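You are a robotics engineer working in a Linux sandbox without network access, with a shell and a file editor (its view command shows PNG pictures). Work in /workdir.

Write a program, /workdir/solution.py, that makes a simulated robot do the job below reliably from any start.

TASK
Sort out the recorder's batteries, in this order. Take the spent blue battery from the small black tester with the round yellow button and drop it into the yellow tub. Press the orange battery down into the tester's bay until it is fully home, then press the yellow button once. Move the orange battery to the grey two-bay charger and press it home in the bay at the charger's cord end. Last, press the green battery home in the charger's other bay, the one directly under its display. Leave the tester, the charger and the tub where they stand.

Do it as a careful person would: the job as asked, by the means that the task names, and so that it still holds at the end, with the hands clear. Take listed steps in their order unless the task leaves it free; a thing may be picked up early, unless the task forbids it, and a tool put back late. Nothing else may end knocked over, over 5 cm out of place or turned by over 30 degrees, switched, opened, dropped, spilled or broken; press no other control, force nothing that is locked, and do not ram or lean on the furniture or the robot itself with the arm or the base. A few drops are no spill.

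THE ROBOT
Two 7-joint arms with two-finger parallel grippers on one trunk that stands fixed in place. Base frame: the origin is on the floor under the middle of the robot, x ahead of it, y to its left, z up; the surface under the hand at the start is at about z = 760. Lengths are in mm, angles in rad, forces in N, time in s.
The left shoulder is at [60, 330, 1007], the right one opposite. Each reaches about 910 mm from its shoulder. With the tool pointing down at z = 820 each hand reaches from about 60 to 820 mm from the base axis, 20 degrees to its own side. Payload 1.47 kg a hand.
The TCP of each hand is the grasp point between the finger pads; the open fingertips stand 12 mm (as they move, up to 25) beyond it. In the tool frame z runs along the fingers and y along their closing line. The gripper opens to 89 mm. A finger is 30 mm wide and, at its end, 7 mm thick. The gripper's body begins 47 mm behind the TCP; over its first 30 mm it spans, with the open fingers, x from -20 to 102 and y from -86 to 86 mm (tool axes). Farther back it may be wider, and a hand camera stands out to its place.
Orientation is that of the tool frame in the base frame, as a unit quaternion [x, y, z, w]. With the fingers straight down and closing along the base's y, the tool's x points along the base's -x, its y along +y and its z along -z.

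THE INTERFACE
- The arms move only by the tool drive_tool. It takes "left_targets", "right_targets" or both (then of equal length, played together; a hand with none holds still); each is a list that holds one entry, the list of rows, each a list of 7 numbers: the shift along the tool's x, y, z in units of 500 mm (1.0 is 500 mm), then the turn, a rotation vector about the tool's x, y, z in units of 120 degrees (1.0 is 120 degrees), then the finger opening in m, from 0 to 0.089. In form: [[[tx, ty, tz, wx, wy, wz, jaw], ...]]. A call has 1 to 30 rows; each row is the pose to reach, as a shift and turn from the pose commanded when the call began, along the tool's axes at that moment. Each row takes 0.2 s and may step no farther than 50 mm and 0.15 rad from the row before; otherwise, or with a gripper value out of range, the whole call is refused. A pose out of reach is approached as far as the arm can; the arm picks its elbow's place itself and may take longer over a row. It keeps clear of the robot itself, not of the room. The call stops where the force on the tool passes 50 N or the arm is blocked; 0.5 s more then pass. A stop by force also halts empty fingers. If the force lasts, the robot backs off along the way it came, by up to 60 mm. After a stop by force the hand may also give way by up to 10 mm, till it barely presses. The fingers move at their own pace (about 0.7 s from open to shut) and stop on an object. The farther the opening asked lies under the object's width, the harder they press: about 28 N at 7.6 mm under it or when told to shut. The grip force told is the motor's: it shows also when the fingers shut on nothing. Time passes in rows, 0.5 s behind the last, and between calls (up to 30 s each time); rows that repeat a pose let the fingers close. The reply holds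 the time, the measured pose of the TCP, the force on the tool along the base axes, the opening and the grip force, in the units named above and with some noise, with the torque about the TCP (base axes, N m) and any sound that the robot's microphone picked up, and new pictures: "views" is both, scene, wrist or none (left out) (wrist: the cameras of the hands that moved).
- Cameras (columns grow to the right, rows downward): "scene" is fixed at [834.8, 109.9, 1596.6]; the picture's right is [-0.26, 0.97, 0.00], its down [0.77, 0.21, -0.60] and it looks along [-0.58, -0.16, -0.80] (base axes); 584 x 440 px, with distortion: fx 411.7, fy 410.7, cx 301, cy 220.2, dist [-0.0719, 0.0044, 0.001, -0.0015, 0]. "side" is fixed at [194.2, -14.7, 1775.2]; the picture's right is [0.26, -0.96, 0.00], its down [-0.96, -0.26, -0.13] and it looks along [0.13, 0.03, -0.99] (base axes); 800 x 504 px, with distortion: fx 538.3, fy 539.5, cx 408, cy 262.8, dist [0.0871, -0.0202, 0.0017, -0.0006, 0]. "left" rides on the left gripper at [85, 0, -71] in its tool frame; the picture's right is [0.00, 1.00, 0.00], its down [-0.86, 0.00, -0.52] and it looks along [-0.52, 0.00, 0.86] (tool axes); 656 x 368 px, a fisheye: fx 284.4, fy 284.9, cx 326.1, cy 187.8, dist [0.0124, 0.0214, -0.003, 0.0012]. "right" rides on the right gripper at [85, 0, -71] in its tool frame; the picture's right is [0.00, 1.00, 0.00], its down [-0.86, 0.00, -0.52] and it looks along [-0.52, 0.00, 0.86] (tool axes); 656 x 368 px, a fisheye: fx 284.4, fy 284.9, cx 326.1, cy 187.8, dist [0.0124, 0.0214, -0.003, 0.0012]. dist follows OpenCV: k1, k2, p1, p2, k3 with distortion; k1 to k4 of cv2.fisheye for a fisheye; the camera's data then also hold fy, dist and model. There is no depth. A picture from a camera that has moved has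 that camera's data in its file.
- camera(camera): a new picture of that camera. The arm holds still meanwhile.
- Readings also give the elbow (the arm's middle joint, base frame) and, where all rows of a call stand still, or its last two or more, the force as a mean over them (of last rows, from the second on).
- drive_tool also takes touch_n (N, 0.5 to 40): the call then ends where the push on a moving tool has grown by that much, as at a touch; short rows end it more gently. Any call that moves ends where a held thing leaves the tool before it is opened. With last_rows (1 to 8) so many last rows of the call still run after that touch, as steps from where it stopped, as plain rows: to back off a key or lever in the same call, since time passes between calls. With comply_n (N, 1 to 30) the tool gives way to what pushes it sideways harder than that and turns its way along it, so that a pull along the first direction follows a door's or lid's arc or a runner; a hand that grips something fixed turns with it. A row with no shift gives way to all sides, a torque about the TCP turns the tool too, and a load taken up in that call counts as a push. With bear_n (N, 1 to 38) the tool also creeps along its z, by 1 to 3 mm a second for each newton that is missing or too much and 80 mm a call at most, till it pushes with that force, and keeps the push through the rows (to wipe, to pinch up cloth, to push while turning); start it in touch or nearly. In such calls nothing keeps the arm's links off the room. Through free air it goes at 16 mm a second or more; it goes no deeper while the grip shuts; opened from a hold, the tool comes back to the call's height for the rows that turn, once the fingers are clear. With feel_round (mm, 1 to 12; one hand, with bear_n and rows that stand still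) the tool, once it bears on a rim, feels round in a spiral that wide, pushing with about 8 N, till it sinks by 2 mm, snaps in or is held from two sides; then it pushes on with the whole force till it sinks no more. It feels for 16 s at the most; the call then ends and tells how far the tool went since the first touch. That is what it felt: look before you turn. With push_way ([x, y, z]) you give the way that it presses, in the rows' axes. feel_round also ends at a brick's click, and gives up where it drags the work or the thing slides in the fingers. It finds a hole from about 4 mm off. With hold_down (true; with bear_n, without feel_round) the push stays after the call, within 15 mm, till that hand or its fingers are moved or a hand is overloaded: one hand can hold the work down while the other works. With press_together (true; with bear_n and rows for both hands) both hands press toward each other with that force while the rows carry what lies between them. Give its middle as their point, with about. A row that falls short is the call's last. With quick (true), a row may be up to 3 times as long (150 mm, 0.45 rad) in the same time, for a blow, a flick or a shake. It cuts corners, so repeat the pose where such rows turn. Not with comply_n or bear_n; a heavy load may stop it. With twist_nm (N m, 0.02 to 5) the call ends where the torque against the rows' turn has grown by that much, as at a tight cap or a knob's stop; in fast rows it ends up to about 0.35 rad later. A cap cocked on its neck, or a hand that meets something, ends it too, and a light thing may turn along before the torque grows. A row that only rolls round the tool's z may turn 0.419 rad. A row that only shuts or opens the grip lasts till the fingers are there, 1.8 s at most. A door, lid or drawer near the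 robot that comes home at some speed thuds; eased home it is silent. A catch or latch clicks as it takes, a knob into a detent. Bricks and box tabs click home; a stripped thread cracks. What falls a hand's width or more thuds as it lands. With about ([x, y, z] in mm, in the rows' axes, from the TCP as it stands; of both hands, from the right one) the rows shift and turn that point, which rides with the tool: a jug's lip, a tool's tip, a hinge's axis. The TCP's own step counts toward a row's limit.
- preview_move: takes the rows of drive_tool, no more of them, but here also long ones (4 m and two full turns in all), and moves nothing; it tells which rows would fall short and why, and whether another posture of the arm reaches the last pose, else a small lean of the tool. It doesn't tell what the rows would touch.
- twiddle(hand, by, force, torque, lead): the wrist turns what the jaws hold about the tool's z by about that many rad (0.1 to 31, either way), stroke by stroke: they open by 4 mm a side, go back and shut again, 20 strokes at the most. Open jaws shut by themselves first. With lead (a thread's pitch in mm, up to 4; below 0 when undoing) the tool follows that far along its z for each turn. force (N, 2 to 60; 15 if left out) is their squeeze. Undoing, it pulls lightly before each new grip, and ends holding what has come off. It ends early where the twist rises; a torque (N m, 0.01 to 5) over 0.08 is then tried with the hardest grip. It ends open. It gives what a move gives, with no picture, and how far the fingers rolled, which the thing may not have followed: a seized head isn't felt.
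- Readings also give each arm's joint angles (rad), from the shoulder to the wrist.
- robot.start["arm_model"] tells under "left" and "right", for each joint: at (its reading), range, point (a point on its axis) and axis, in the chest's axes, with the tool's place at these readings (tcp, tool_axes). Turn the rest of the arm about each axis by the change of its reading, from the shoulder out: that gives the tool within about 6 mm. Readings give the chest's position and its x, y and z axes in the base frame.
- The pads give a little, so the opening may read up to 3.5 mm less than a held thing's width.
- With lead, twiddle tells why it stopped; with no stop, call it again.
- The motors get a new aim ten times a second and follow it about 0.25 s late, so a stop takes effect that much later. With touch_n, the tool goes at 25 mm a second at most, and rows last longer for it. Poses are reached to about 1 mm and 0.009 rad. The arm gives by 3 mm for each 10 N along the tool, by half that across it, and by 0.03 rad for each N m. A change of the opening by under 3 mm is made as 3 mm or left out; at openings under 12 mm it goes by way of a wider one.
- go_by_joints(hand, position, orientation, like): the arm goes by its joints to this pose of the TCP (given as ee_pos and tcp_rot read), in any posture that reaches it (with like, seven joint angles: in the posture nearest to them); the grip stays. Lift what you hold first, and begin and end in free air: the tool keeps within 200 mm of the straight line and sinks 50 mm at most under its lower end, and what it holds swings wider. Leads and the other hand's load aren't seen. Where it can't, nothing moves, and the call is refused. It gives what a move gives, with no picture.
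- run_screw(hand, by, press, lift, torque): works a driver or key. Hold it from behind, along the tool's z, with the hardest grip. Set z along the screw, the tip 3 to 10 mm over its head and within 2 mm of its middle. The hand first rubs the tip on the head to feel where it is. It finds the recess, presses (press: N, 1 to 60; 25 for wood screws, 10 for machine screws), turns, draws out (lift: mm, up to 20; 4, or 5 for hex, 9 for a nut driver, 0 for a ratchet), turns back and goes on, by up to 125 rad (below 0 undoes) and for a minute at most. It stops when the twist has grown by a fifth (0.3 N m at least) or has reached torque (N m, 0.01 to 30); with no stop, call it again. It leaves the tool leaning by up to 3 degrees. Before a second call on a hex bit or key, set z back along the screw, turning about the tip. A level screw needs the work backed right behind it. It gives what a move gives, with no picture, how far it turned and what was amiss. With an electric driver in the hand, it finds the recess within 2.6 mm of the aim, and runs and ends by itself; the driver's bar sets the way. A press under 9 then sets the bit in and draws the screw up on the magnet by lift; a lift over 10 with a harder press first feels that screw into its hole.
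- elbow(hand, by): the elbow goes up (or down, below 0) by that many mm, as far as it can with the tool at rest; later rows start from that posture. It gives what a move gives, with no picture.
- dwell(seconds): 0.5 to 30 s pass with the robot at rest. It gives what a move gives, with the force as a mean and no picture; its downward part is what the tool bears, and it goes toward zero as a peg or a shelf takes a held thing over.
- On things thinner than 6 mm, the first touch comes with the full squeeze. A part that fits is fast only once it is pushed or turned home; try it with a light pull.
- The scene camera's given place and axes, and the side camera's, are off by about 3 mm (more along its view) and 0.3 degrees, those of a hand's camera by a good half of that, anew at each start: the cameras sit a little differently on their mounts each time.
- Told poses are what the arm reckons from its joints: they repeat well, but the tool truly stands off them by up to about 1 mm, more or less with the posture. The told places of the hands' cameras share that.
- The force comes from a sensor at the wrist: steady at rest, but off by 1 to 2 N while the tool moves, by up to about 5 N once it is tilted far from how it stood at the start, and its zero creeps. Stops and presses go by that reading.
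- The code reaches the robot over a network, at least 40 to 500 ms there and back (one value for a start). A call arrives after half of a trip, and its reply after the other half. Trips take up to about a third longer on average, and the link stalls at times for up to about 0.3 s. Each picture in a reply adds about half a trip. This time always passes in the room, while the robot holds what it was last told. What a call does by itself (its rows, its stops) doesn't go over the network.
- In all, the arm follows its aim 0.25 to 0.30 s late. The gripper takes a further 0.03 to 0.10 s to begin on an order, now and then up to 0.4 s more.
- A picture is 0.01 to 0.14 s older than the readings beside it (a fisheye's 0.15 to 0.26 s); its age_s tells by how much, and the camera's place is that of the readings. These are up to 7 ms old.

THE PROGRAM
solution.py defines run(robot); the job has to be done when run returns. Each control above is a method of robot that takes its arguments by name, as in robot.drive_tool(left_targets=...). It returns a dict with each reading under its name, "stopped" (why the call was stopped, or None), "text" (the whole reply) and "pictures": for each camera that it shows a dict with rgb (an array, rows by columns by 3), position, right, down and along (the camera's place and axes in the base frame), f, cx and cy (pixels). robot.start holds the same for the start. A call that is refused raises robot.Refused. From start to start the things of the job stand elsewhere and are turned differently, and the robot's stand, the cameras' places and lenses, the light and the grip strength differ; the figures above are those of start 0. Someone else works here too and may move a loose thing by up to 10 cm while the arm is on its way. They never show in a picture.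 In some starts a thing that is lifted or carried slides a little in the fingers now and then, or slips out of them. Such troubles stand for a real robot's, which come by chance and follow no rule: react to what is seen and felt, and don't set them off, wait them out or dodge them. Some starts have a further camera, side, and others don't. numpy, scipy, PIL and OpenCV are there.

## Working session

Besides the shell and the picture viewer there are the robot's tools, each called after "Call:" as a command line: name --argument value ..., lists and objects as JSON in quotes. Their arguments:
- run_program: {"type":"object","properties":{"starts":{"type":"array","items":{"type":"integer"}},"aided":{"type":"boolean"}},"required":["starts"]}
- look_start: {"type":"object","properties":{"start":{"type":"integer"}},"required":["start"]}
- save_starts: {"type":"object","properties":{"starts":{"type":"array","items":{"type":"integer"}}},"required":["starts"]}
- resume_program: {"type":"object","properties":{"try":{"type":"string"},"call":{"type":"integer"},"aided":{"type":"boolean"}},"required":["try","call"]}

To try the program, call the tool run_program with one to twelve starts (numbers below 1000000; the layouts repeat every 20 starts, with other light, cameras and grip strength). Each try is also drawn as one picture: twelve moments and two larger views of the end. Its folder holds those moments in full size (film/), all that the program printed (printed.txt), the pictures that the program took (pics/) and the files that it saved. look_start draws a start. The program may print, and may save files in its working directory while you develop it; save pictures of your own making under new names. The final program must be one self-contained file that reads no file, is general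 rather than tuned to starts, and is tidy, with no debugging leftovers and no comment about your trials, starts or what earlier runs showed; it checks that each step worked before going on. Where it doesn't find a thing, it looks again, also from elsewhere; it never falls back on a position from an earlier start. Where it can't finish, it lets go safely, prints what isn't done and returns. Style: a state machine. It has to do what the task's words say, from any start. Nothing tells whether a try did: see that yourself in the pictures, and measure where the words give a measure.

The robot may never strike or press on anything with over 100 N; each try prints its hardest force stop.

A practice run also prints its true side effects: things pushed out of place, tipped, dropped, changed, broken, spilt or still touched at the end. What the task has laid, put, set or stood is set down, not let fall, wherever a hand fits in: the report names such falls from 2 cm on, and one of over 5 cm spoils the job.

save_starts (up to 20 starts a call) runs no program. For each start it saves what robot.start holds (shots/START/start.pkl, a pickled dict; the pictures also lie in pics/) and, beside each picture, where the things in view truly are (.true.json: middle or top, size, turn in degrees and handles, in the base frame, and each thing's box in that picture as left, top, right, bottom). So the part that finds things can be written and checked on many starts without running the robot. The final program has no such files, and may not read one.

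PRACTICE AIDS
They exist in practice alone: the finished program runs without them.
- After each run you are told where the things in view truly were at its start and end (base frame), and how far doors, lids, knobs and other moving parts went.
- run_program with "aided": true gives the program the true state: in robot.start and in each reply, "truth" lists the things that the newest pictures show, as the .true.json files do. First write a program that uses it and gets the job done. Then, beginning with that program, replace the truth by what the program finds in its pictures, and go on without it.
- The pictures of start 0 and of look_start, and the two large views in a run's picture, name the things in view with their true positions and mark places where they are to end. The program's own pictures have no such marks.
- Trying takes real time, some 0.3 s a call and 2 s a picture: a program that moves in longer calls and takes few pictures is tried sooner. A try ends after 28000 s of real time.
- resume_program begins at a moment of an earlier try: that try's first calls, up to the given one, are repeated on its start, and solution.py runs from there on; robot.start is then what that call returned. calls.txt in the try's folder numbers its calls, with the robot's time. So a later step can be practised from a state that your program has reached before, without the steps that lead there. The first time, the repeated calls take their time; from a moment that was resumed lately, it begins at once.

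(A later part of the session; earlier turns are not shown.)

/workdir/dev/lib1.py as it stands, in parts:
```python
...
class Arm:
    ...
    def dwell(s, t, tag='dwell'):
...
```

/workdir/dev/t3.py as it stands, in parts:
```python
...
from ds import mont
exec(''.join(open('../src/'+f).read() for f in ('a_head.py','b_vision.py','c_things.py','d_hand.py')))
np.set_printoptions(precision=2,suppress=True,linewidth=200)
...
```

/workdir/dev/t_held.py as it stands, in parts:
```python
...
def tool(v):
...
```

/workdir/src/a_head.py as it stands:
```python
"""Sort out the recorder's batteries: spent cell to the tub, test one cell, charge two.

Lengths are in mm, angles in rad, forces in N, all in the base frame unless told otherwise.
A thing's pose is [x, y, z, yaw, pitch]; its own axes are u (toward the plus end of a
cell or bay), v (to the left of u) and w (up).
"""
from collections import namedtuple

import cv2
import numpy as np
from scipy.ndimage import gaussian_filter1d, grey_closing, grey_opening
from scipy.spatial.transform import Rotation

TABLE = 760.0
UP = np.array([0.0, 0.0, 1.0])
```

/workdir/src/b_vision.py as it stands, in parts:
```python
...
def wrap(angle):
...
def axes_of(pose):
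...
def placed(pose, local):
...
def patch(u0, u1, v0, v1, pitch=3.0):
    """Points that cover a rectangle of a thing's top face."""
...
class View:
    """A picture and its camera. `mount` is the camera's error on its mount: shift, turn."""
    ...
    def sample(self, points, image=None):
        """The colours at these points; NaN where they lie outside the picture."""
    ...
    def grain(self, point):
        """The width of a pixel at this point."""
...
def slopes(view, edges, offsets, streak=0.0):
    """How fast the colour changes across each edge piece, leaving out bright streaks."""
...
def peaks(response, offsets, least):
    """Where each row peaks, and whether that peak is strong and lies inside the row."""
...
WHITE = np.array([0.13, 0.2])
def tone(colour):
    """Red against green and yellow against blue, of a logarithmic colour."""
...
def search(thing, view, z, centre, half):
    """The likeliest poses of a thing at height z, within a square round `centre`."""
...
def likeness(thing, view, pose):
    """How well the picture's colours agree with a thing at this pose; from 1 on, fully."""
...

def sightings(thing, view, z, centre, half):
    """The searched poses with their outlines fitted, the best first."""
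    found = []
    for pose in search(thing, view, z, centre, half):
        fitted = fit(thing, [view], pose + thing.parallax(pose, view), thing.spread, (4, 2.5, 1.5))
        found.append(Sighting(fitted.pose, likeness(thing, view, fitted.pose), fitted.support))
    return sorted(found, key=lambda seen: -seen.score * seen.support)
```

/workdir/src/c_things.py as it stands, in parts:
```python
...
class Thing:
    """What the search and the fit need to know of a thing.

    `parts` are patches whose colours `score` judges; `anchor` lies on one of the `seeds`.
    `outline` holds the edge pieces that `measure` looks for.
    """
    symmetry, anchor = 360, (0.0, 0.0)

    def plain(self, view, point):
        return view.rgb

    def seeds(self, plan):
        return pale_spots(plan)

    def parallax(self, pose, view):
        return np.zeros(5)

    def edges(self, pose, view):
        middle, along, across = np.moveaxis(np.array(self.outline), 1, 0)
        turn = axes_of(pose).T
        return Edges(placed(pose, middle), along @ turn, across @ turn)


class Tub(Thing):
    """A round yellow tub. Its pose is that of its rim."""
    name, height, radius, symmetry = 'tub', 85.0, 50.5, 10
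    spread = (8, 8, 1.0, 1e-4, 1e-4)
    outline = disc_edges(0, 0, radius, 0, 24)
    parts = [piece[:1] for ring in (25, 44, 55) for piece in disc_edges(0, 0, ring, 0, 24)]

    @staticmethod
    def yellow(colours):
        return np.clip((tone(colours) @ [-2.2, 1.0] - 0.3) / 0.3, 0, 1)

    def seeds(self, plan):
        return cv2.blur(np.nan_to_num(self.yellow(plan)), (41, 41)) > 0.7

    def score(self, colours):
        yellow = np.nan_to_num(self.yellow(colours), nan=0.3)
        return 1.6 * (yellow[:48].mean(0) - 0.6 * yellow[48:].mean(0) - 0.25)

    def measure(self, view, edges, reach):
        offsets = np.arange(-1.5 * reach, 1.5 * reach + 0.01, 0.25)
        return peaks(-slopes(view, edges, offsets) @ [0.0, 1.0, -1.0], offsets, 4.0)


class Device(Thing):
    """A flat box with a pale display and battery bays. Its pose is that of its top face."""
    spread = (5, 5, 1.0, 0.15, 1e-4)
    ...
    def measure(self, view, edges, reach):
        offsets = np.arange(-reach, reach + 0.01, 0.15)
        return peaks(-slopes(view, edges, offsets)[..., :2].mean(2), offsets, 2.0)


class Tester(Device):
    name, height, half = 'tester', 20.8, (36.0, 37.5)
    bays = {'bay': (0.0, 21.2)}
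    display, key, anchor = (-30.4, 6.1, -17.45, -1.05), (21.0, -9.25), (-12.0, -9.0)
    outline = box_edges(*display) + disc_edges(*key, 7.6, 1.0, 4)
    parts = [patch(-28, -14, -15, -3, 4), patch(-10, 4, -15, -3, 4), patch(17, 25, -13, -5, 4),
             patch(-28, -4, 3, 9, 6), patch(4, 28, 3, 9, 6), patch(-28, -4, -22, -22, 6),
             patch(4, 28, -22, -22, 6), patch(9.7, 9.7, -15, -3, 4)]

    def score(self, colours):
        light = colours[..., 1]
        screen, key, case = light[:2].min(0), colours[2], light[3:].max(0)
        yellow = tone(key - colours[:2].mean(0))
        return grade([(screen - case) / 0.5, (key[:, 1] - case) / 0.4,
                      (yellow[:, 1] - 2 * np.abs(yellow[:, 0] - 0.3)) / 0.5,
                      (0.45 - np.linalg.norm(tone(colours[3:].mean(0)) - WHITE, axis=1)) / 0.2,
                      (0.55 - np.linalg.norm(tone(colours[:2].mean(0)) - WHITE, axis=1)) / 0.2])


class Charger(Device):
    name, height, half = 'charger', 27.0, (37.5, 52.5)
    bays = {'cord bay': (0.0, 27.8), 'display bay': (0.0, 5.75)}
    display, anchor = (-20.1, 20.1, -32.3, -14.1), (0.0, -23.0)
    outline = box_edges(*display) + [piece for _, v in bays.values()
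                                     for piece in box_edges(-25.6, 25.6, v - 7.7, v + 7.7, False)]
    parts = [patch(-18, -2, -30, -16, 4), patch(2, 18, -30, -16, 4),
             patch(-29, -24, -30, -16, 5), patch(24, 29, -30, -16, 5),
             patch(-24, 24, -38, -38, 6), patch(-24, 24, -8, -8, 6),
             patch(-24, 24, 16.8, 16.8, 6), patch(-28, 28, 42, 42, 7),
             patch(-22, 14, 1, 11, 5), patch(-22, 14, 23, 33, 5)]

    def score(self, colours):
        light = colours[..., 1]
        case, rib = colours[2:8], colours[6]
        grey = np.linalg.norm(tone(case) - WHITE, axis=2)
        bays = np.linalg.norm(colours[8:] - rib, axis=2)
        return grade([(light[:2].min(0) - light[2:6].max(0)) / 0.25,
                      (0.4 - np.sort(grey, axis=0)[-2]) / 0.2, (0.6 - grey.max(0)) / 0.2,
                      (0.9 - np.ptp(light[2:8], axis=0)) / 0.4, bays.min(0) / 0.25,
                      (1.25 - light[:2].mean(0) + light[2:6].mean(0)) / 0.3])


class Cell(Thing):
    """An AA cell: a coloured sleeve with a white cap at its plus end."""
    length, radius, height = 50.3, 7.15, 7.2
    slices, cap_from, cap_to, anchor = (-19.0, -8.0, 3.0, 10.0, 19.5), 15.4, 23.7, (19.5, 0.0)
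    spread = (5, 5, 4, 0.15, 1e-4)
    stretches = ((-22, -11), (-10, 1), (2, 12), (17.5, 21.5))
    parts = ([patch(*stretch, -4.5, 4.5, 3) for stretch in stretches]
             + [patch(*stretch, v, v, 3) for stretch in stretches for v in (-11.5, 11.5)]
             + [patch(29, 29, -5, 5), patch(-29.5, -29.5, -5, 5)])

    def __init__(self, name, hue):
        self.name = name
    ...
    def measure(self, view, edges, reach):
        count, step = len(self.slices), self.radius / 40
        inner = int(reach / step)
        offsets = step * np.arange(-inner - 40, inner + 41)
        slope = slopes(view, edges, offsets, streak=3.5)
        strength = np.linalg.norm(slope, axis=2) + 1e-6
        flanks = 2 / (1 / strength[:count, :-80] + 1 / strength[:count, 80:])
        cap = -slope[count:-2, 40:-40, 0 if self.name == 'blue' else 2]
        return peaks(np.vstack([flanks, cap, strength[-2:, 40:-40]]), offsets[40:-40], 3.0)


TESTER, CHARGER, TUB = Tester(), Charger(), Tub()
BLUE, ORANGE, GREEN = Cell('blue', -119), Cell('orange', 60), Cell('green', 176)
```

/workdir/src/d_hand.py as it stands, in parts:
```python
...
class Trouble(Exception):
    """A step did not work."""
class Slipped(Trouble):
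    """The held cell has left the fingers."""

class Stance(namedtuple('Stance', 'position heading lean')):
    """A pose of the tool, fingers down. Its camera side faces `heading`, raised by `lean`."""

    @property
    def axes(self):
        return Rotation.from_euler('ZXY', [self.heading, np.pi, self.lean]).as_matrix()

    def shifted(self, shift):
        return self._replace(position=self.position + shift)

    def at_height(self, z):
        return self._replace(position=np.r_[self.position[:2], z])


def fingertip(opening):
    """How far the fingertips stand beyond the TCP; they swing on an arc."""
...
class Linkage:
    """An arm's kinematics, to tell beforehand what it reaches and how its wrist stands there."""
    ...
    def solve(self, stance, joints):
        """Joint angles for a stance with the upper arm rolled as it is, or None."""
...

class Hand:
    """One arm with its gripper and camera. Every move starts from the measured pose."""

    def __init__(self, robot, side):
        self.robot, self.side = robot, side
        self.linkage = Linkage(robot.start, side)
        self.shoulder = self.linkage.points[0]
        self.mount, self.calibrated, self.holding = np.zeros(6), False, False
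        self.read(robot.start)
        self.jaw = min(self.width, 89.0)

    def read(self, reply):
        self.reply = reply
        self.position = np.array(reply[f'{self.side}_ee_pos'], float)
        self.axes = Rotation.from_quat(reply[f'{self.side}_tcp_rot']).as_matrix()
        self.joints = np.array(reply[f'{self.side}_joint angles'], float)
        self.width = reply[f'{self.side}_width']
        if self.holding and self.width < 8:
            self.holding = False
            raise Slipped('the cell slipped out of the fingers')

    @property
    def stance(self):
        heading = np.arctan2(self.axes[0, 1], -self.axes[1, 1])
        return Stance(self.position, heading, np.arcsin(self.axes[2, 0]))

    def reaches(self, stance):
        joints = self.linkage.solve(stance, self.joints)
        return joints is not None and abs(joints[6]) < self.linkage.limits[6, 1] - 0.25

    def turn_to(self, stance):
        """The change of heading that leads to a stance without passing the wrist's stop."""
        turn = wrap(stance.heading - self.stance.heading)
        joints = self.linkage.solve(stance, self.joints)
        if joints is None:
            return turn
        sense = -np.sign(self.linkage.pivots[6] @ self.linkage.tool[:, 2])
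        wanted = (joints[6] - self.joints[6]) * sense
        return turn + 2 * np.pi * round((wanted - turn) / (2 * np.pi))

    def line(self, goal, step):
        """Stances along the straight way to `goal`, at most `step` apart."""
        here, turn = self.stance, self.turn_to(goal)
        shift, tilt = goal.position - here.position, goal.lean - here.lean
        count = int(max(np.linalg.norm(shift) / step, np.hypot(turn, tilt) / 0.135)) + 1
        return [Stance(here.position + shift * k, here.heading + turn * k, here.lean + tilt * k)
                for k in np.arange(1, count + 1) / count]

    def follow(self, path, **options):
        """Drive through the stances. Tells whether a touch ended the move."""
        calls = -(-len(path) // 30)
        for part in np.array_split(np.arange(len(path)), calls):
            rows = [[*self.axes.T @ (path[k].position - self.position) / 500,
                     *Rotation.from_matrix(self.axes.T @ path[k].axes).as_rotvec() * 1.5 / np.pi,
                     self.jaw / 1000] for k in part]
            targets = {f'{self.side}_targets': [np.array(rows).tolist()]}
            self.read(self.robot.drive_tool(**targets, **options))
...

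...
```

View /workdir/v/t3.png

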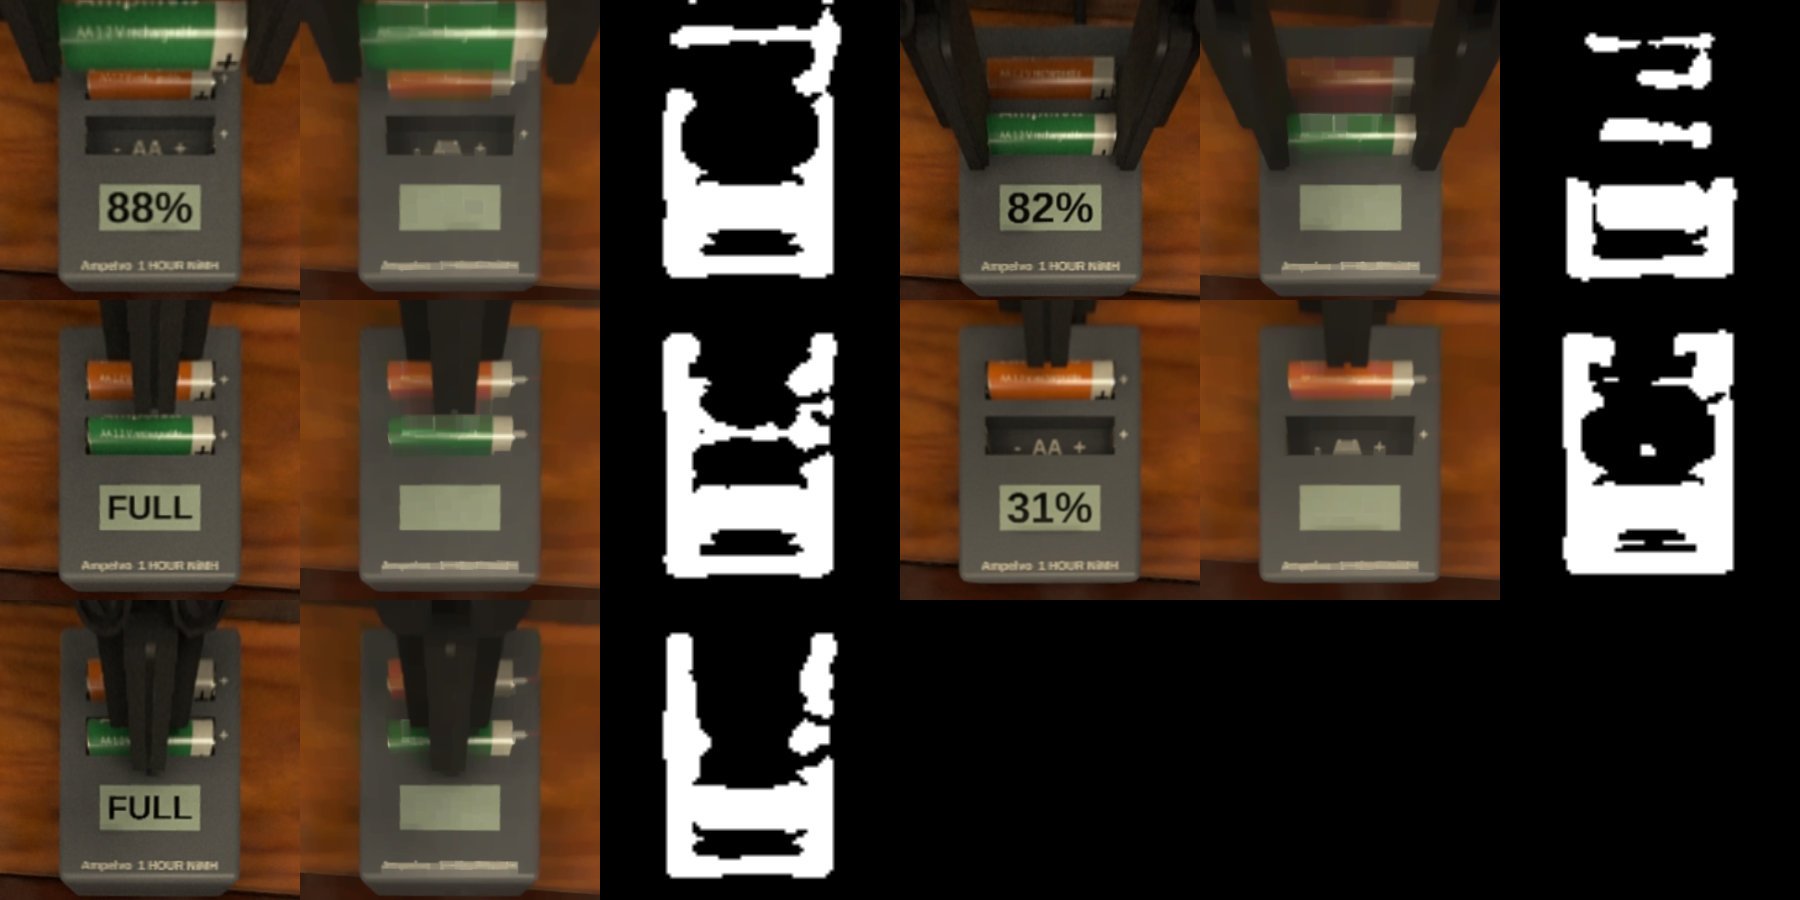

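```bash
cd /workdir/src; python - <<'EOF'
p='a_head.py'; s=open(p).read()
s=s.replace("from collections import namedtuple\n","from collections import Counter, namedtuple\nfrom enum import Enum\nfrom itertools import product\n")
s=s.replace("UP = np.array([0.0, 0.0, 1.0])\n","""MIDDLE = np.array([520.0, 0.0, TABLE])
UP = np.array([0.0, 0.0, 1.0])
CLEAR = 905.0                   # a height of the TCP at which the hand passes over everything
CAMERA = np.array([85.0, 0.0, -71.0])
""")
open(p,'w').write(s)

p='c_things.py'; s=open(p).read()
s=s.replace('''    `outline` holds the edge pieces that `measure` looks for.
    """''','''    `outline` holds the edge pieces that `measure` looks for. The search tries the heights
    in `levels`, and a sighting counts if its score and support reach `sure`.
    """''')
s=s.replace("""    spread = (8, 8, 1.0, 1e-4, 1e-4)
""","""    levels, sure, spread = (TABLE + height,), (0.75, 0.4), (8, 8, 1.0, 1e-4, 1e-4)
""")
s=s.replace("""        return peaks(-slopes(view, edges, offsets) @ [0.0, 1.0, -1.0], offsets, 4.0)
""","""        return peaks(-slopes(view, edges, offsets) @ [0.0, 1.0, -1.0], offsets, 4.0)

    def top(self, pose, u, v, margin):
        return TABLE + self.height * (np.hypot(u, v) < self.radius + 1.5 * margin)
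""")
s=s.replace("""        return peaks(-slopes(view, edges, offsets)[..., :2].mean(2), offsets, 2.0)
""","""        return peaks(-slopes(view, edges, offsets)[..., :2].mean(2), offsets, 2.0)

    def top(self, pose, u, v, margin):
        return TABLE + self.height * (np.maximum(abs(u) - self.half[0], abs(v) - self.half[1]) < margin)

    def seat(self, pose, bay):
        \"\"\"The pose of a cell that is home in this bay.\"\"\"
        return np.r_[placed(pose, (0, self.bays[bay], 0))[:2], TABLE + self.height - 2.45, pose[3], 0]
""")
s=s.replace("""    bays = {'bay': (0.0, 21.2)}
""","""    levels, sure, bays = (TABLE + height,), (0.6, 0.75), {'bay': 21.2}
""")
s=s.replace("""                      (0.55 - np.linalg.norm(tone(colours[:2].mean(0)) - WHITE, axis=1)) / 0.2])
""","""                      (0.55 - np.linalg.norm(tone(colours[:2].mean(0)) - WHITE, axis=1)) / 0.2])

    def top(self, pose, u, v, margin):
        \"\"\"The button counts as tall, so that the fingers keep off it.\"\"\"
        button = np.hypot(u - self.key[0], v - self.key[1]) < 8 + margin
        return super().top(pose, u, v, margin) + 8 * button

    def shows_reading(self, view, pose):
        light = view.sample(placed(pose, patch(-28, 4, -15, -3.5, 0.7))[None])[0, :, 1]
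        return np.percentile(light, 8) < 0.65 * np.percentile(light, 80)
""")
s=s.replace("""    bays = {'cord bay': (0.0, 27.8), 'display bay': (0.0, 5.75)}
""","""    levels, sure, bays = (TABLE + height,), (0.5, 0.53), {'cord bay': 27.8, 'display bay': 5.75}
""")
s=s.replace("for _, v in bays.values()","for v in bays.values()")
s=s.replace("""    length, radius, height = 50.3, 7.15, 7.2
""","""    length, radius = 50.3, 7.15
    levels, sure = (TABLE + 8, TABLE + 26), (0.6, 0.7)
""")
s=s.replace("""        return peaks(np.vstack([flanks, cap, strength[-2:, 40:-40]]), offsets[40:-40], 3.0)
""","""        return peaks(np.vstack([flanks, cap, strength[-2:, 40:-40]]), offsets[40:-40], 3.0)

    def top(self, pose, u, v, margin):
        inside = np.maximum(abs(u) - self.length / 2, abs(v) - self.radius) < margin - 3
        return np.where(inside, pose[2] + self.radius, TABLE)
""")
s=s.replace("""    name, height, radius, symmetry = 'tub', 85.0, 50.5, 10
""","""    name, height, radius, symmetry = 'tub', 85.0, 50.5, 10
""")
s=s.replace("""        return TABLE + self.height * (np.hypot(u, v) < self.radius + 1.5 * margin)
""","""        return TABLE + self.height * (np.hypot(u, v) < self.radius + 1.5 * margin)

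    def shows_blue(self, view, pose):
        \"\"\"Whether something bluish lies on the tub's floor.\"\"\"
        floor = patch(-36, 36, -36, 36, 1.0)
        floor = floor[np.linalg.norm(floor, axis=1) < 36] + np.r_[pose[:2], TABLE + 12]
        red, _, blue = view.sample(floor[None], cv2.blur(view.rgb, (3, 3)))[0].T
        return np.sum(blue > 1.05 * red + 1) > 60
""")
s=s.replace("BLUE, ORANGE, GREEN = Cell('blue', -119), Cell('orange', 60), Cell('green', 176)",
"BLUE, ORANGE, GREEN = Cell('blue battery', -119), Cell('orange battery', 60), Cell('green battery', 176)")
s=s.replace("0 if self.name == 'blue' else 2]","0 if self.hue[1] < -0.5 else 2]")
open(p,'w').write(s)

p='d_hand.py'; s=open(p).read()
a=s.index("class Hand:")
s=s[:a]+'''class Hand:
    """One arm with its gripper and camera. Every move starts from the measured pose."""

    def __init__(self, robot, side):
        self.robot, self.side = robot, side
        self.linkage = Linkage(robot.start, side)
        self.shoulder = self.linkage.points[0]
        self.rest = Stance(np.array([330.0, np.sign(self.shoulder[1]) * 350, 1050.0]), 0.0, 0.0)
        self.mount, self.hold = None, None
        self.read(robot.start)
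        self.jaw = min(self.width, 89.0)

    def read(self, reply):
        self.reply = reply
        self.position = np.array(reply[f'{self.side}_ee_pos'], float)
        self.axes = Rotation.from_quat(reply[f'{self.side}_tcp_rot']).as_matrix()
        self.joints = np.array(reply[f'{self.side}_joint angles'], float)
        self.width = reply[f'{self.side}_width']
        if self.hold and self.width < 8:
            self.hold = None
            raise Slipped('the battery slipped out of the fingers')

    @property
    def stance(self):
        heading = np.arctan2(self.axes[0, 1], -self.axes[1, 1])
        return Stance(self.position, heading, np.arcsin(self.axes[2, 0]))

    def distance(self, point):
        return np.linalg.norm(point[:2] - self.shoulder[:2])

    def bearing(self, point):
        """The heading at which the wrist stands mid-range over this point."""
        return np.arctan2(point[1] - self.shoulder[1], point[0] - self.shoulder[0])

    def reaches(self, stance):
        joints = self.linkage.solve(stance, self.joints)
        return joints is not None and abs(joints[6]) < self.linkage.limits[6, 1] - 0.3

    def easiest(self, stance_at):
        """The stance, among those of any heading, that is reached with the least strain."""
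        def strain(stance):
            cramped = max(0.0, 330 - self.distance(stance.position)) / 40
            twist = abs(wrap(stance.heading - self.bearing(stance.position)))
            return cramped ** 2 + twist + 0.5 * abs(wrap(stance.heading - self.stance.heading))

        for stance in sorted(map(stance_at, np.radians(np.arange(0, 360, 20))), key=strain):
            if self.reaches(stance):
                return stance
        raise OutOfReach(f'the {self.side} arm does not reach there')

    def turn_to(self, stance):
        """The change of heading that leads to a stance without passing the wrist's stop."""
        turn = wrap(stance.heading - self.stance.heading)
        joints = self.linkage.solve(stance, self.joints)
        if joints is None:
            return turn
        sense = -np.sign(self.linkage.pivots[6] @ self.linkage.tool[:, 2])
        wanted = (joints[6] - self.joints[6]) * sense
        return turn + 2 * np.pi * round((wanted - turn) / (2 * np.pi))

    def line(self, goal, step):
        """Stances along the straight way to `goal`, at most `step` apart."""
        here, turn = self.stance, self.turn_to(goal)
        shift, tilt = goal.position - here.position, goal.lean - here.lean
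        count = int(max(np.linalg.norm(shift) / step, np.hypot(turn, tilt) / 0.135)) + 1
        return [Stance(here.position + shift * k, here.heading + turn * k, here.lean + tilt * k)
                for k in np.arange(1, count + 1) / count]

    def drive(self, path, **options):
        """One call through the stances. Tells whether it was stopped."""
        rows = [[*self.axes.T @ (stance.position - self.position) / 500,
                 *Rotation.from_matrix(self.axes.T @ stance.axes).as_rotvec() * 1.5 / np.pi,
                 self.jaw / 1000] for stance in path]
        targets = {f'{self.side}_targets': [np.array(rows).tolist()]}
        self.read(self.robot.drive_tool(**targets, **options))
        stopped = bool(self.reply['stopped'])
        if stopped and self.hold:
            self.wait(1.0)
        if not stopped and np.linalg.norm(path[-1].position - self.position) > 10:
            raise OutOfReach(f'the {self.side} arm fell short')
        return stopped

    def move(self, goal, step=35.0):
        path = self.line(goal, step)
        for part in np.array_split(np.arange(len(path)), -(-len(path) // 22)):
            if self.drive([path[k] for k in part]):
                raise Trouble(f'the {self.side} arm was stopped')

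    def rise(self, z):
        """Draw back along the fingers till the TCP is at least this high."""
        if self.position[2] < z - 3:
            here = self.stance
            self.move(here.backed((z - self.position[2]) / np.cos(here.lean)), 20.0)

    def travel(self, goal):
        """Go up, across and down, so that the hand passes over everything."""
        self.rise(CLEAR)
        self.move(goal.at_height(max(goal.position[2], CLEAR)))
        if goal.position[2] < CLEAR:
            self.move(goal)

    def park(self):
        if np.linalg.norm(self.position - self.rest.position) > 20:
            self.travel(self.rest)

    def feel(self, goal, force, slow, retreat=0.0):
        """Advance to `goal`, slowly for the last `slow` mm, till something pushes back.

        Tells whether something did. With `retreat` the hand backs off again in the same call.
        """
        near = goal.backed(slow)
        path = self.line(near, 25.0) if (near.position - self.position) @ goal.axes[:, 2] > 1 else []
        path += [goal.backed(back) for back in np.linspace(slow, 0, int(slow / 1.2) + 1)[1:]]
        if retreat:
            path += [goal.backed(retreat / 2), goal.backed(retreat)]
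            return self.drive(path, touch_n=force, last_rows=2)
        return self.drive(path, touch_n=force)

    def grip(self, jaw):
        self.jaw = jaw
        self.drive([self.stance] * 5)

    def release(self, jaw):
        self.hold = None
        self.grip(jaw)

    def wait(self, seconds):
        self.read(self.robot.dwell(seconds=seconds))

    def look(self):
        """A picture from the hand's camera, taken once the arm is at rest."""
        self.wait(0.5)
        return View(self.robot.camera(camera=self.side)['pictures'][self.side], self.mount)
'''
s=s.replace('''class Stance(''','''class OutOfReach(Trouble):
    """The arm does not get to a pose."""


class Lost(Trouble):
    """A thing is nowhere to be seen."""


class Stance(''')
s=s.replace('''    def at_height(self, z):
        return self._replace(position=np.r_[self.position[:2], z])
''','''    def backed(self, distance):
        return self.shifted(-distance * self.axes[:, 2])

    def at_height(self, z):
        return self._replace(position=np.r_[self.position[:2], z])


def looking_down(point, z, heading, lean):
    """The stance at height z whose camera is right above a point."""
    stance = Stance(point[:3], heading, lean)
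    return stance.shifted(-stance.axes @ CAMERA).at_height(z)
''')
open(p,'w').write(s)
EOF
cat > e_plan.py <<'EOF'


# ---------------------------------------------------------------- keeping clear

class Hold(namedtuple('Hold', 'offset turn width')):
    """How a cell sits in the fingers: its middle in tool axes, its yaw less the heading."""

    def stance(self, pose, lean=0.0):
        """The stance that has the cell at this pose."""
        stance = Stance(pose[:3], pose[3] - self.turn, lean)
        return stance.shifted(-stance.axes @ self.offset)

    def pose(self, stance):
        return np.r_[stance.position + stance.axes @ self.offset, stance.heading + self.turn, 0.0]

    @property
    def by_ends(self):
        return self.width > 2 * Cell.radius + 1


Grip = namedtuple('Grip', 'cost stance hold opening resting direct')
FINGER = ((0, 7), (10, 8.5), (20, 10), (30, 12), (41, 17.5), (50, 24), (61, 34), (77, 42))


def hand_points(opening):
    """Points on the fingers (first on their tips), the gripper's body and its camera."""
    fingers = [(x, sign * (opening / 2 + share * thickness), fingertip(opening) - rise)
               for (rise, thickness), x, sign, share in product(FINGER, (-15, 0, 15), (-1, 1), (0.2, 1))]
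    body = list(product(range(-20, 105, 15), (-35, 0, 35), [-47]))
    return np.array(fingers + body + list(product((-40, 40), (-55, 0, 55), [-80])))


def bare_wood(view):
    red, green, blue = np.moveaxis(cv2.blur(view.rgb, (3, 3)) + 8, -1, 0)
    wood = (red > 1.31 * green) & (red > green + 10) & (green < 2.6 * blue + 0.6 * (red - green))
    return cv2.erode(wood.astype(np.float32), np.ones((3, 3)))


class Table:
    """Where the job's things are, and which room the latest pictures show to be empty."""

    def __init__(self):
        self.poses, self.clearings = {}, []

    def spot(self, thing, view, centre, half=110.0):
        """Look for a thing round `centre`, and note its pose if it is there."""
        for seen in sightings(thing, view, centre, half):
            if seen.score >= thing.sure[0] and seen.support >= thing.sure[1]:
                self.poses[thing] = seen.pose
                return True
        return False

    def note(self, view):
        """Take in what a picture shows of the bare table and of the things that stand on it."""
        self.clearings.append((view, bare_wood(view)))
        for thing in (TUB, TESTER, CHARGER):
            if thing in self.poses and view.grain(self.poses[thing][:3]) < 1.2:
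                self.spot(thing, view, self.poses[thing])

    def top(self, points, margin, cell):
        """The height of the known things under these points, apart from one cell."""
        top = np.full(len(points), TABLE)
        for thing, pose in self.poses.items():
            if thing is not cell:
                u, v, _ = ((points - pose[:3]) @ axes_of(pose)).T
                top = np.maximum(top, thing.top(pose, u, v, margin))
        return top

    def crowding(self, stance, opening, cell):
        """How far the hand reaches into known things, and how much unseen room it takes.

        A point is surely in empty room if some picture shows bare wood behind it.
        """
        points = stance.position + hand_points(opening) @ stance.axes.T
        height = points[:, 2] - TABLE
        tight, loose = (self.top(points, margin, cell) - points[:, 2] for margin in (2.5, 9.0))
        empty = np.zeros(len(points))
        for view, wood in self.clearings:
            empty = np.fmax(empty, view.sample(points[None], wood)[0])
        unseen = (1 - empty) * np.clip((95 - height) / 60, 0, 1) * (loose + height < 1)
        body = np.maximum(tight[96:] + 6, 0).sum()
        return np.maximum(tight[:96], 0).sum() + body, 0.5 * unseen.sum() + 0.7 * np.sum(loose > 0)

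    def grips(self, cell):
        """Ways to take a cell, by its ends or by its sides, with what speaks against each."""
        pose, ends, sides = self.poses[cell], Cell.length, 2 * Cell.radius
        options = [(ends, *rest) for rest in product(
            (np.pi / 2, -np.pi / 2), (0, 0.2, -0.2, 0.4, -0.4, 0.6), (0, 6, -6, 11, -11), (62, 57))]
        options += [(sides, *rest) for rest in product((0, np.pi), [0], (0, 10, -10), (32, 22))]
        for width, turn, lean, slide, opening in options:
            wanted = 1.7 if width == ends else 4.0
            hold = Hold(np.array([slide, 0, fingertip(width) - wanted]), turn, width)
            stance = hold.stance(pose, lean)
            tips = stance.position + np.vstack([hand_points(opening)[:12],
                                                hand_points(width)[:12]]) @ stance.axes.T
            lack = (self.top(tips, 2.5, cell) + 0.3 - tips[:, 2]).max() / np.cos(lean)
            back = np.clip(lack, 0, 9)
            stance, hold = stance.backed(back), hold._replace(offset=hold.offset + back * UP)
            clash, doubt = self.crowding(stance, opening, cell)
            cost = (20 * clash + doubt + 2 * back + 30 * max(0.0, back - wanted - 4)
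                    + 8 * abs(lean) + 0.3 * abs(slide) + 2 * (opening < width + 9) + 3 * (turn < 0))
            yield Grip(cost, stance, hold, opening, lack > -1, width == ends and abs(slide) < 7)

    def best_grip(self, cell, hand, seat, barred):
        """The best grip in reach. One that cannot bring the cell to `seat` costs a regrip."""
        best = None
        for grip in sorted(self.grips(cell), key=lambda grip: grip.cost):
            if best and best.cost <= grip.cost:
                break
            direct = grip.direct and (seat is None or hand.reaches(grip.hold.stance(seat)))
            cost = grip.cost + 30 * (not direct) + 25 * sum(
                abs(wrap(grip.stance.heading - stance.heading)) < 0.5
                and abs(grip.stance.lean - stance.lean) < 0.3 for stance in barred)
            if (not best or cost < best.cost) and all(
                    hand.reaches(grip.stance.backed(back)) for back in (0, 120)):
                best = grip._replace(cost=cost, direct=direct)
        if not best:
            raise OutOfReach(f'the {cell.name} is out of reach')
        return best

    def free_place(self, cell, hand, toward):
        """A bare place to lay the held cell, turned so that it is easy to take by its ends."""
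        places = []
        for x, y in product(np.arange(380, 681, 20), np.arange(-300, 301, 20)):
            point = np.array([x, y, TABLE + Cell.radius])
            yaw = hand.bearing(point) + hand.hold.turn - wrap(hand.hold.turn - np.pi / 2) / 2
            pose = np.r_[point, yaw, 0]
            regrip = Hold(fingertip(Cell.length) * UP, np.pi / 2, Cell.length).stance(pose)
            cost = (np.linalg.norm(point[:2] - hand.position[:2]) + np.linalg.norm(point[:2] - toward[:2])) / 80
            for stance, opening in ((hand.hold.stance(pose), 10), (regrip, 45), (regrip, 85)):
                clash, doubt = self.crowding(stance.backed(2), opening, cell)
                cost += 20 * clash + doubt
            places.append((cost, pose))
        for _, pose in sorted(places, key=lambda place: place[0]):
            if hand.reaches(hand.hold.stance(pose)):
                return pose
        raise OutOfReach('there is no free place in reach')
EOF
cat > f_job.py <<'EOF'


# ---------------------------------------------------------------- the job

State = Enum('State', 'SURVEY CALIBRATE BEGIN_STEP FIND_CELL AIM GRASP SET_ASIDE DROP CHECK_TUB '
                      'INSERT PRESS_HOME PRESS_KEY FINAL_CHECK RECOVER GIVE_UP DONE')
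Step = namedtuple('Step', 'cell goal bay words')
STEPS = (Step(BLUE, TUB, None, 'drop the blue battery into the tub'),
         Step(ORANGE, TESTER, 'bay', 'press the orange battery home in the tester'),
         Step(None, TESTER, None, 'press the yellow button once'),
         Step(ORANGE, CHARGER, 'cord bay', 'press the orange battery home at the cord end'),
         Step(GREEN, CHARGER, 'display bay', 'press the green battery home under the display'))
LOOKOUTS = [np.array([x, y, TABLE]) for x, y in product((380, 660), (-300, 0, 300))]
MOST_VISITS = 16


class Job:
    """The state machine. Each state is a method that returns the next state."""

    def __init__(self, robot):
        self.robot, self.table = robot, Table()
        self.hands = [Hand(robot, 'right'), Hand(robot, 'left')]
        self.hand = self.hands[0]
        self.first_views = [View(picture) for picture in robot.start['pictures'].values()]
        self.todo, self.visits = list(STEPS), Counter()
        self.view = self.grip = None
        self.barred, self.aims, self.dropped, self.presses = [], 0, False, 0

    def run(self):
        state = State.SURVEY
        while state is not State.DONE:
            self.visits[state] += 1
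            if self.visits[state] > MOST_VISITS:
                state = State.GIVE_UP
            try:
                state = getattr(self, state.name.lower())()
            except (Trouble, self.robot.Refused) as trouble:
                print(f'{state.name}: {trouble}')
                if isinstance(trouble, Slipped):
                    self.table.poses[self.step.cell] = np.r_[self.hand.position[:2], TABLE + 8, 0, 0]
                if state is State.GIVE_UP:
                    state = State.DONE
                elif isinstance(trouble, Lost) and self.visits[State.RECOVER] > 2:
                    state = State.GIVE_UP
                else:
                    state = State.RECOVER

    @property
    def step(self):
        return self.todo[0]

    def seat(self, step):
        return step.goal.seat(self.table.poses[step.goal], step.bay) if step.bay else None

    def is_in_bay(self, step):
        pose, seat = self.table.poses[step.cell], self.seat(step)
        return np.linalg.norm(pose[:2] - seat[:2]) < 4 and abs(wrap(pose[3] - seat[3])) < 0.12

    def step_done(self):
        self.todo.pop(0)
        self.visits.clear()
        return State.BEGIN_STEP

    # ------------------------------------------------------------ looking and moving

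    def use(self, hand):
        for other in self.hands:
            if other is not hand:
                other.park()
        self.hand = hand

    def use_nearest(self, *points):
        if not self.hand.hold:
            self.use(min(self.hands, key=lambda hand: max(map(hand.distance, points))
                         - 40 * (hand is self.hand)))

    def look_over(self, point, z=CLEAR, lean=0.25):
        self.hand.travel(self.hand.easiest(lambda heading: looking_down(point, z, heading, lean)))
        self.view = self.hand.look()
        return self.view

    def fixed_views(self):
        return [View(self.robot.camera(camera=name)['pictures'][name])
                for name in ('scene', 'side') if name in self.robot.start['pictures']]

    def outlooks(self, near):
        """Fresh pictures of the whole table, in batches, beginning near a point."""
        for point in [near] + sorted(LOOKOUTS, key=lambda point: np.linalg.norm(point - near)):
            try:
                self.use_nearest(point)
                yield [self.look_over(point, 990, 0.45)]
            except OutOfReach:
                pass
            if point is near:
                self.hand.park()
                yield self.fixed_views()

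    def hints(self, thing):
        """Places where a thing may be: where it was last seen, then where pictures suggest."""
        def suggested(views):
            found = [seen for view in views for seen in sightings(thing, view, MIDDLE, 450)]
            found.sort(key=lambda seen: -seen.score * seen.support)
            places = []
            for seen in found:
                if seen.score * seen.support > 0.3 and all(
                        np.linalg.norm(seen.pose[:2] - place[:2]) > 60 for place in places):
                    places.append(seen.pose)
            return places

        near = self.table.poses.get(thing)
        hints = suggested(self.first_views)[:1] if near is None else [near]
        yield from hints
        for views in self.outlooks(np.r_[hints[0][:2], TABLE] if hints else MIDDLE):
            yield from suggested(views)[:2]

    def locate(self, thing, *partners):
        """Find a thing from close above, with the hand that also suits these other places."""
        for hint in self.hints(thing):
            try:
                self.use_nearest(hint, *partners)
                if self.table.spot(thing, self.look_over(hint), hint):
                    return self.table.poses[thing]
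            except OutOfReach:
                pass
        raise Lost(f'the {thing.name} is not to be seen')

    def carry(self, goal):
        """Carry the held cell to a stance, no higher than the things on the way ask for."""
        hand, cell = self.hand, self.step.cell
        hand.rise(835)
        for z in (835, 860, 890):
            way = [stance.at_height(z) for stance in hand.line(goal, 15)]
            crowding = [self.table.crowding(stance.backed(-10), hand.width + 20, cell) for stance in way]
            if z >= goal.position[2] - 20 and np.max(crowding) < 3:
                break
        hand.rise(z)
        hand.move(goal.at_height(max(z, goal.position[2])), 20)

    def sees_goal(self):
        """Look at the step's goal. Tells whether it stands where it was believed to."""
        goal = self.step.goal
        believed, self.view = self.table.poses[goal], self.hand.look()
        if not self.table.spot(goal, self.view, believed):
            self.locate(goal)
            return False
        moved = self.table.poses[goal] - believed
        return np.linalg.norm(moved[:2]) < 12 and (goal is TUB or abs(wrap(moved[3])) < 0.2)

    def measure_hold(self):
        """Note where the cell truly sits in the fingers, in case it has slid."""
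        hand, cell = self.hand, self.step.cell
        expected = hand.hold.pose(hand.stance)
        fits = [fit(cell, [self.view], expected - np.r_[0, 0, sunk, 0, 0],
                    (0.5, 1.5, 3, 0.03, 0.03), (4, 2.5, 1.5)) for sunk in (0, 3, -3, 6, 9)]
        best = max(fits, key=lambda found: found.support * min(1, likeness(cell, self.view, found.pose)))
        if best.support >= 0.7:
            offset = hand.stance.axes.T @ (best.pose[:3] - hand.position)
            hand.hold = hand.hold._replace(offset=offset * [1, 0, 1])

    def lay_down(self):
        """Set the held cell down on a bare part of the table."""
        hand, cell = self.hand, self.step.cell
        pose = self.table.free_place(cell, hand, self.table.poses[self.step.goal])
        stance = hand.hold.stance(pose)
        self.carry(stance)
        hand.feel(stance.backed(-3), 3.0, 14)
        self.table.poses[cell] = pose
        hand.release(hand.width + 10)
        hand.rise(CLEAR)

    # ------------------------------------------------------------ the states

    def survey(self):
        self.use(self.hand)
        for thing in (CHARGER, TESTER, TUB):
            if thing not in self.table.poses:
                self.locate(thing)
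        self.table.poses[BLUE] = TESTER.seat(self.table.poses[TESTER], 'bay')
        return State.CALIBRATE

    def calibrate(self):
        """Find how a hand's camera sits on its mount, by looking at the charger from all round."""
        waiting = [hand for hand in self.hands if hand.mount is None]
        if not waiting:
            return State.BEGIN_STEP
        self.use(self.hand if self.hand in waiting else waiting[0])
        hand, pose, views = self.hand, self.table.poses[CHARGER], []
        for turn, z, lean in ((-1.6, CLEAR, 0.3), (0, CLEAR + 40, 0.3), (1.6, CLEAR, 0.3), (0, 870, 0)):
            hand.travel(looking_down(pose, z, hand.bearing(pose) + turn, lean))
            views.append(hand.look())
        found = fit(CHARGER, views, np.r_[pose[:2], CHARGER.levels, pose[3], 0],
                    (10, 10, 0.01, 0.2, 1e-4), (9, 5, 2.5, 1.5), [1.7] * 3 + [0.003] * 3)
        if found.support < 0.6:
            self.locate(CHARGER)
        else:
            hand.mount, self.table.poses[CHARGER] = found.mount, found.pose
        return State.CALIBRATE

    def begin_step(self):
        if not self.todo:
            return State.FINAL_CHECK
        self.barred = []
        return State.FIND_CELL if self.step.cell else State.PRESS_KEY

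    def find_cell(self):
        step, table = self.step, self.table
        try:
            pose = self.locate(step.cell, table.poses[step.goal])
        except Lost:
            if step.goal is TUB and self.dropped:
                return self.step_done()
            raise
        table.clearings, self.aims = [], 0
        table.note(self.view)
        if step.goal is TUB and np.linalg.norm(pose[:2] - table.poses[TUB][:2]) < 35:
            return self.step_done()
        return State.PRESS_HOME if step.bay and self.is_in_bay(step) else State.AIM

    def aim(self):
        """Choose a grip, go over it and look again, till the choice stands."""
        hand, cell, table = self.hand, self.step.cell, self.table
        if not self.aims:
            for view in self.fixed_views():
                table.note(view)
        self.grip = table.best_grip(cell, hand, self.seat(self.step), self.barred)
        ready = self.grip.stance.backed(110)
        if self.aims and (self.aims > 2 or np.abs(ready.axes - hand.axes).max() < 0.08):
            return State.GRASP
        self.aims += 1
        hand.travel(ready)
        believed, view = table.poses[cell], hand.look()
        table.note(view)
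        found = fit(cell, [self.view, view], believed, (5, 5, 6, 0.15, 0.05), (5, 2.5, 1.5))
        if found.support < 0.55 or likeness(cell, view, found.pose) < 0.2:
            return State.FIND_CELL
        table.poses[cell] = np.r_[found.pose[:2], max(found.pose[2], TABLE + cell.radius), found.pose[3], 0]
        self.visits[State.AIM] -= 1
        return State.AIM

    def grasp(self):
        hand, grip = self.hand, self.grip
        if grip.cost > 200:
            self.barred.append(grip.stance)
            raise Trouble(f'there is no room for the fingers at the {self.step.cell.name}')
        hand.jaw = grip.opening
        hand.travel(grip.stance.backed(110))
        hand.move(grip.stance.backed(100))
        hand.feel(grip.stance.backed(-4 if grip.resting else 0), 4.0, 14)
        short = (grip.stance.position - hand.position) @ grip.stance.axes[:, 2]
        if short > 2.5:
            self.barred.append(grip.stance)
            raise Trouble('something is in the way of the fingers')
        hand.grip(0)
        if not -4.5 < hand.width - grip.hold.width < 2:
            hand.grip(grip.opening)
            raise Trouble(f'the fingers missed the {self.step.cell.name}')
        short = (grip.stance.position - hand.position) @ grip.stance.axes[:, 2]
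        hand.hold = grip.hold._replace(offset=grip.hold.offset + short * UP)
        hand.rise(835)
        return self.delivery()

    def delivery(self):
        if not self.grip.direct or self.hand.width < Cell.length - 6:
            return State.SET_ASIDE
        return State.DROP if self.step.goal is TUB else State.INSERT

    def set_aside(self):
        self.lay_down()
        self.barred = []
        return State.FIND_CELL

    def drop(self):
        hand = self.hand
        over = hand.easiest(lambda heading: Stance(np.r_[self.table.poses[TUB][:2], 890], heading, 0))
        self.carry(over)
        if not self.sees_goal():
            return State.DROP
        over = over._replace(position=np.r_[self.table.poses[TUB][:2], 885])
        hand.move(over)
        if hand.feel(over.at_height(840), 3.0, 3) and hand.position[2] > 850:
            raise Trouble('the battery does not go into the tub')
        hand.release(hand.width + 5)
        self.dropped = True
        hand.grip(30)
        hand.rise(CLEAR)
        return State.CHECK_TUB

    def check_tub(self):
        pose = self.locate(TUB)
        return self.step_done() if TUB.shows_blue(self.view, pose) else State.FIND_CELL

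    def insert(self):
        """Lower the cell into its bay, trying a little farther along it where it meets the rim."""
        hand, step = self.hand, self.step
        heading = hand.hold.stance(self.seat(step)).heading
        display = placed(self.table.poses[step.goal], (0, step.goal.anchor[1], 0))
        lookout = Stance(np.r_[display[:2], TABLE + step.goal.height + 65], heading, 0)
        lookout = lookout.shifted(-50 * lookout.axes[:, 0])
        if not hand.reaches(lookout):
            return State.SET_ASIDE
        self.carry(lookout)
        if hand.position[2] > lookout.position[2] + 3:
            hand.feel(lookout, 5.0, 3)
        if not self.sees_goal():
            return State.INSERT
        self.measure_hold()
        seat = self.seat(step)
        on_rim = hand.hold.stance(seat).backed(Cell.radius + 2.45)
        hand.move(on_rim.at_height(hand.position[2]), 20)
        for shift in (0, 0.9, -0.9, 0, 1.8, -1.8, 2.7, -2.7):
            trial = on_rim.shifted(shift * axes_of(seat)[:, 0])
            if hand.feel(trial.backed(4), 4.0, 3):
                raise Trouble('something is in the way over the bay')
            hand.move(trial.backed(3.5))
            hand.feel(trial.backed(-10), 2.5, 13.5)
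            if on_rim.position[2] - hand.position[2] > 2.8:
                break
            hand.move(trial.backed(5))
        else:
            if self.visits[State.INSERT] % 2:
                return State.INSERT
            hand.feel(on_rim.backed(-10), 2.5, 15)
        self.table.poses[step.cell] = seat
        hand.release(hand.width + 6)
        hand.rise(CLEAR)
        return State.FIND_CELL

    def press_home(self):
        """Press on the cell with shut fingers; their height then tells whether it is home."""
        hand, seat = self.hand, self.seat(self.step)
        home = Stance(seat[:3] + (Cell.radius + fingertip(0)) * UP, seat[3] - np.pi / 2, 0)
        hand.jaw = 0
        hand.travel(home.backed(30))
        for force in (18.0, 32.0):
            hand.move(home.backed(10))
            touched = hand.feel(home.backed(-14), force, 24)
            if touched and abs(hand.position[2] - home.position[2]) < 2:
                hand.rise(CLEAR)
                return self.step_done()
            if hand.position[2] < home.position[2]:
                raise Trouble(f'the {self.step.cell.name} is not in its bay')
        hand.rise(CLEAR)
        return State.AIM

    def press_key(self):
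        """Press the button, and again only if there was neither a click nor a reading."""
        pose, hand = self.locate(TESTER), self.hand
        if self.presses and TESTER.shows_reading(self.view, pose):
            return self.step_done()
        if self.presses >= 3:
            return State.GIVE_UP
        key = np.r_[placed(pose, (*TESTER.key, 0))[:2], TABLE + TESTER.height + fingertip(0)]
        down = Stance(key, pose[3] - np.pi / 2, 0)
        hand.jaw = 0
        hand.travel(down.backed(30))
        hand.move(down.backed(7))
        self.presses += 1
        hand.feel(down.backed(-12), (8.0, 18.0, 34.0)[self.presses - 1], 19, retreat=20)
        if 'click' in hand.reply['text']:
            return self.step_done()
        return State.PRESS_KEY

    def final_check(self):
        """See that both cells still lie in the charger, and take the hands away."""
        self.look_over(self.table.poses[CHARGER])
        self.table.note(self.view)
        for step in STEPS[-2:]:
            if not self.table.spot(step.cell, self.view, self.seat(step), 30) or not self.is_in_bay(step):
                self.todo.append(step)
        if self.todo and not self.rechecked:
            self.rechecked = True
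            return State.BEGIN_STEP
        for hand in self.hands:
            hand.park()
        print('The job is done.')
        return State.DONE

    def recover(self):
        self.hand.rise(835 if self.hand.hold else CLEAR)
        self.hand.wait(1.5)
        if any(hand.mount is None for hand in self.hands):
            return State.SURVEY
        if not self.todo:
            return State.FINAL_CHECK
        if self.hand.hold:
            return self.delivery()
        if self.step.goal is TUB:
            return State.CHECK_TUB
        return State.FIND_CELL if self.step.cell else State.PRESS_KEY

    def give_up(self):
        for step in self.todo:
            print(f'Not done: {step.words}.')
        if self.hand.hold:
            self.lay_down()
        for hand in self.hands:
            hand.park()
        return State.DONE


def run(robot):
    Job(robot).run()
EOF
python - <<'EOF'
p='/workdir/src/b_vision.py'; s=open(p).read()
s=s.replace('''def sightings(thing, view, z, centre, half):
    """The searched poses with their outlines fitted, the best first."""
    found = []
    for pose in search(thing, view, z, centre, half):
''','''def sightings(thing, view, centre, half):
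    """The searched poses with their outlines fitted, the best first."""
    found = []
    for pose in [pose for z in thing.levels for pose in search(thing, view, z, centre, half)]:
''')
open(p,'w').write(s)
p='/workdir/src/f_job.py'; s=open(p).read()
s=s.replace("self.barred, self.aims, self.dropped, self.presses = [], 0, False, 0","self.barred, self.aims, self.presses = [], 0, 0\n        self.dropped = self.rechecked = False")
open(p,'w').write(s)
EOF
cat > ../dev/debug.py <<'EOF'


# ---- development only
import time as _t
np.set_printoptions(precision=1, suppress=True, linewidth=220)
_log = open('log.txt', 'w')
def L(*a): print(*a, file=_log, flush=True)
def _wrap_state(name):
    f = getattr(Job, name)
    def g(self):
        L(f"== {name} t={self.hand.reply['clock']:.0f} {self.hand.side} todo={len(self.todo)}")
        return f(self)
    setattr(Job, name, g)
for _s in State:
    if _s is not State.DONE: _wrap_state(_s.name.lower())
_drive = Hand.drive
def _d(self, path, **o):
    try:
        return _drive(self, path, **o)
    finally:
        r = self.reply; g = path[-1]
        extra = [l for l in r['text'].split('\n') if l.startswith('heard') or 'reach' in l]
        L(f"   {self.side[0]} {len(path)} to {g.position} h{np.degrees(wrap(g.heading)):.0f} l{g.lean:.2f} err {self.position-g.position} w{self.width} q7 {self.joints[6]:.1f}", o or '', (r['stopped'] or '')[:90], *extra)
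Hand.drive = _d
_sight = sightings
def sightings(thing, view, centre, half):
    t = _t.time(); S = _sight(thing, view, centre, half)
    L(f'   see {thing.name} {half} {_t.time()-t:.1f}s', *[f'{s.pose[:3]} {np.degrees(s.pose[3]):.1f} s{s.score:.2f} u{s.support:.2f};' for s in S[:2]])
    return S
_fit = fit
def fit(thing, views, pose, spread, reaches=(3.0, 1.5), mount_spread=None):
    f = _fit(thing, views, pose, spread, reaches, mount_spread)
    if len(views) > 1: L(f'   fit {thing.name} {f.pose[:3]} {np.degrees(f.pose[3:])} u{f.support:.2f}', f.mount*[1,1,1,1e3,1e3,1e3] if len(f.mount) else f'like {likeness(thing, views[-1], f.pose):.2f}')
    if spread[0] == 0.5: L(f'      held {axes_of(pose).T @ (f.pose[:3]-pose[:3])} z {f.pose[2]:.1f} u{f.support:.2f} like {likeness(thing, views[-1], f.pose):.2f}')
    return f
_bg = Table.best_grip
def _b(self, *a):
    t = _t.time(); g = _bg(self, *a)
    L(f'   grip cost {g.cost:.1f} {g.stance.position} turn {np.degrees(g.hold.turn):.0f} lean {g.stance.lean} off {g.hold.offset} open {g.opening} rest {g.resting} direct {g.direct} {_t.time()-t:.1f}s')
    return g
Table.best_grip = _b
_mh = Job.measure_hold
def _m(self):
    a = self.hand.hold.offset; _mh(self); L('   hold', a, '->', self.hand.hold.offset)
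Job.measure_hold = _m
_look = Hand.look
def _l(self):
    v = _look(self); L('   look'); return v
Hand.look = _l
EOF
cat > ../build.sh <<'EOF'
#!/bin/sh
cd /workdir; cat src/a_head.py src/b_vision.py src/c_things.py src/d_hand.py src/e_plan.py src/f_job.py "$@" > solution.py
python -m py_compile solution.py && wc -l solution.py
EOF
chmod +x ../build.sh; ../build.sh dev/debug.py; python -m pyflakes ../solution.py 2>&1 | head
```

```text
1290 solution.py
python3.13: No module named pyflakes
```

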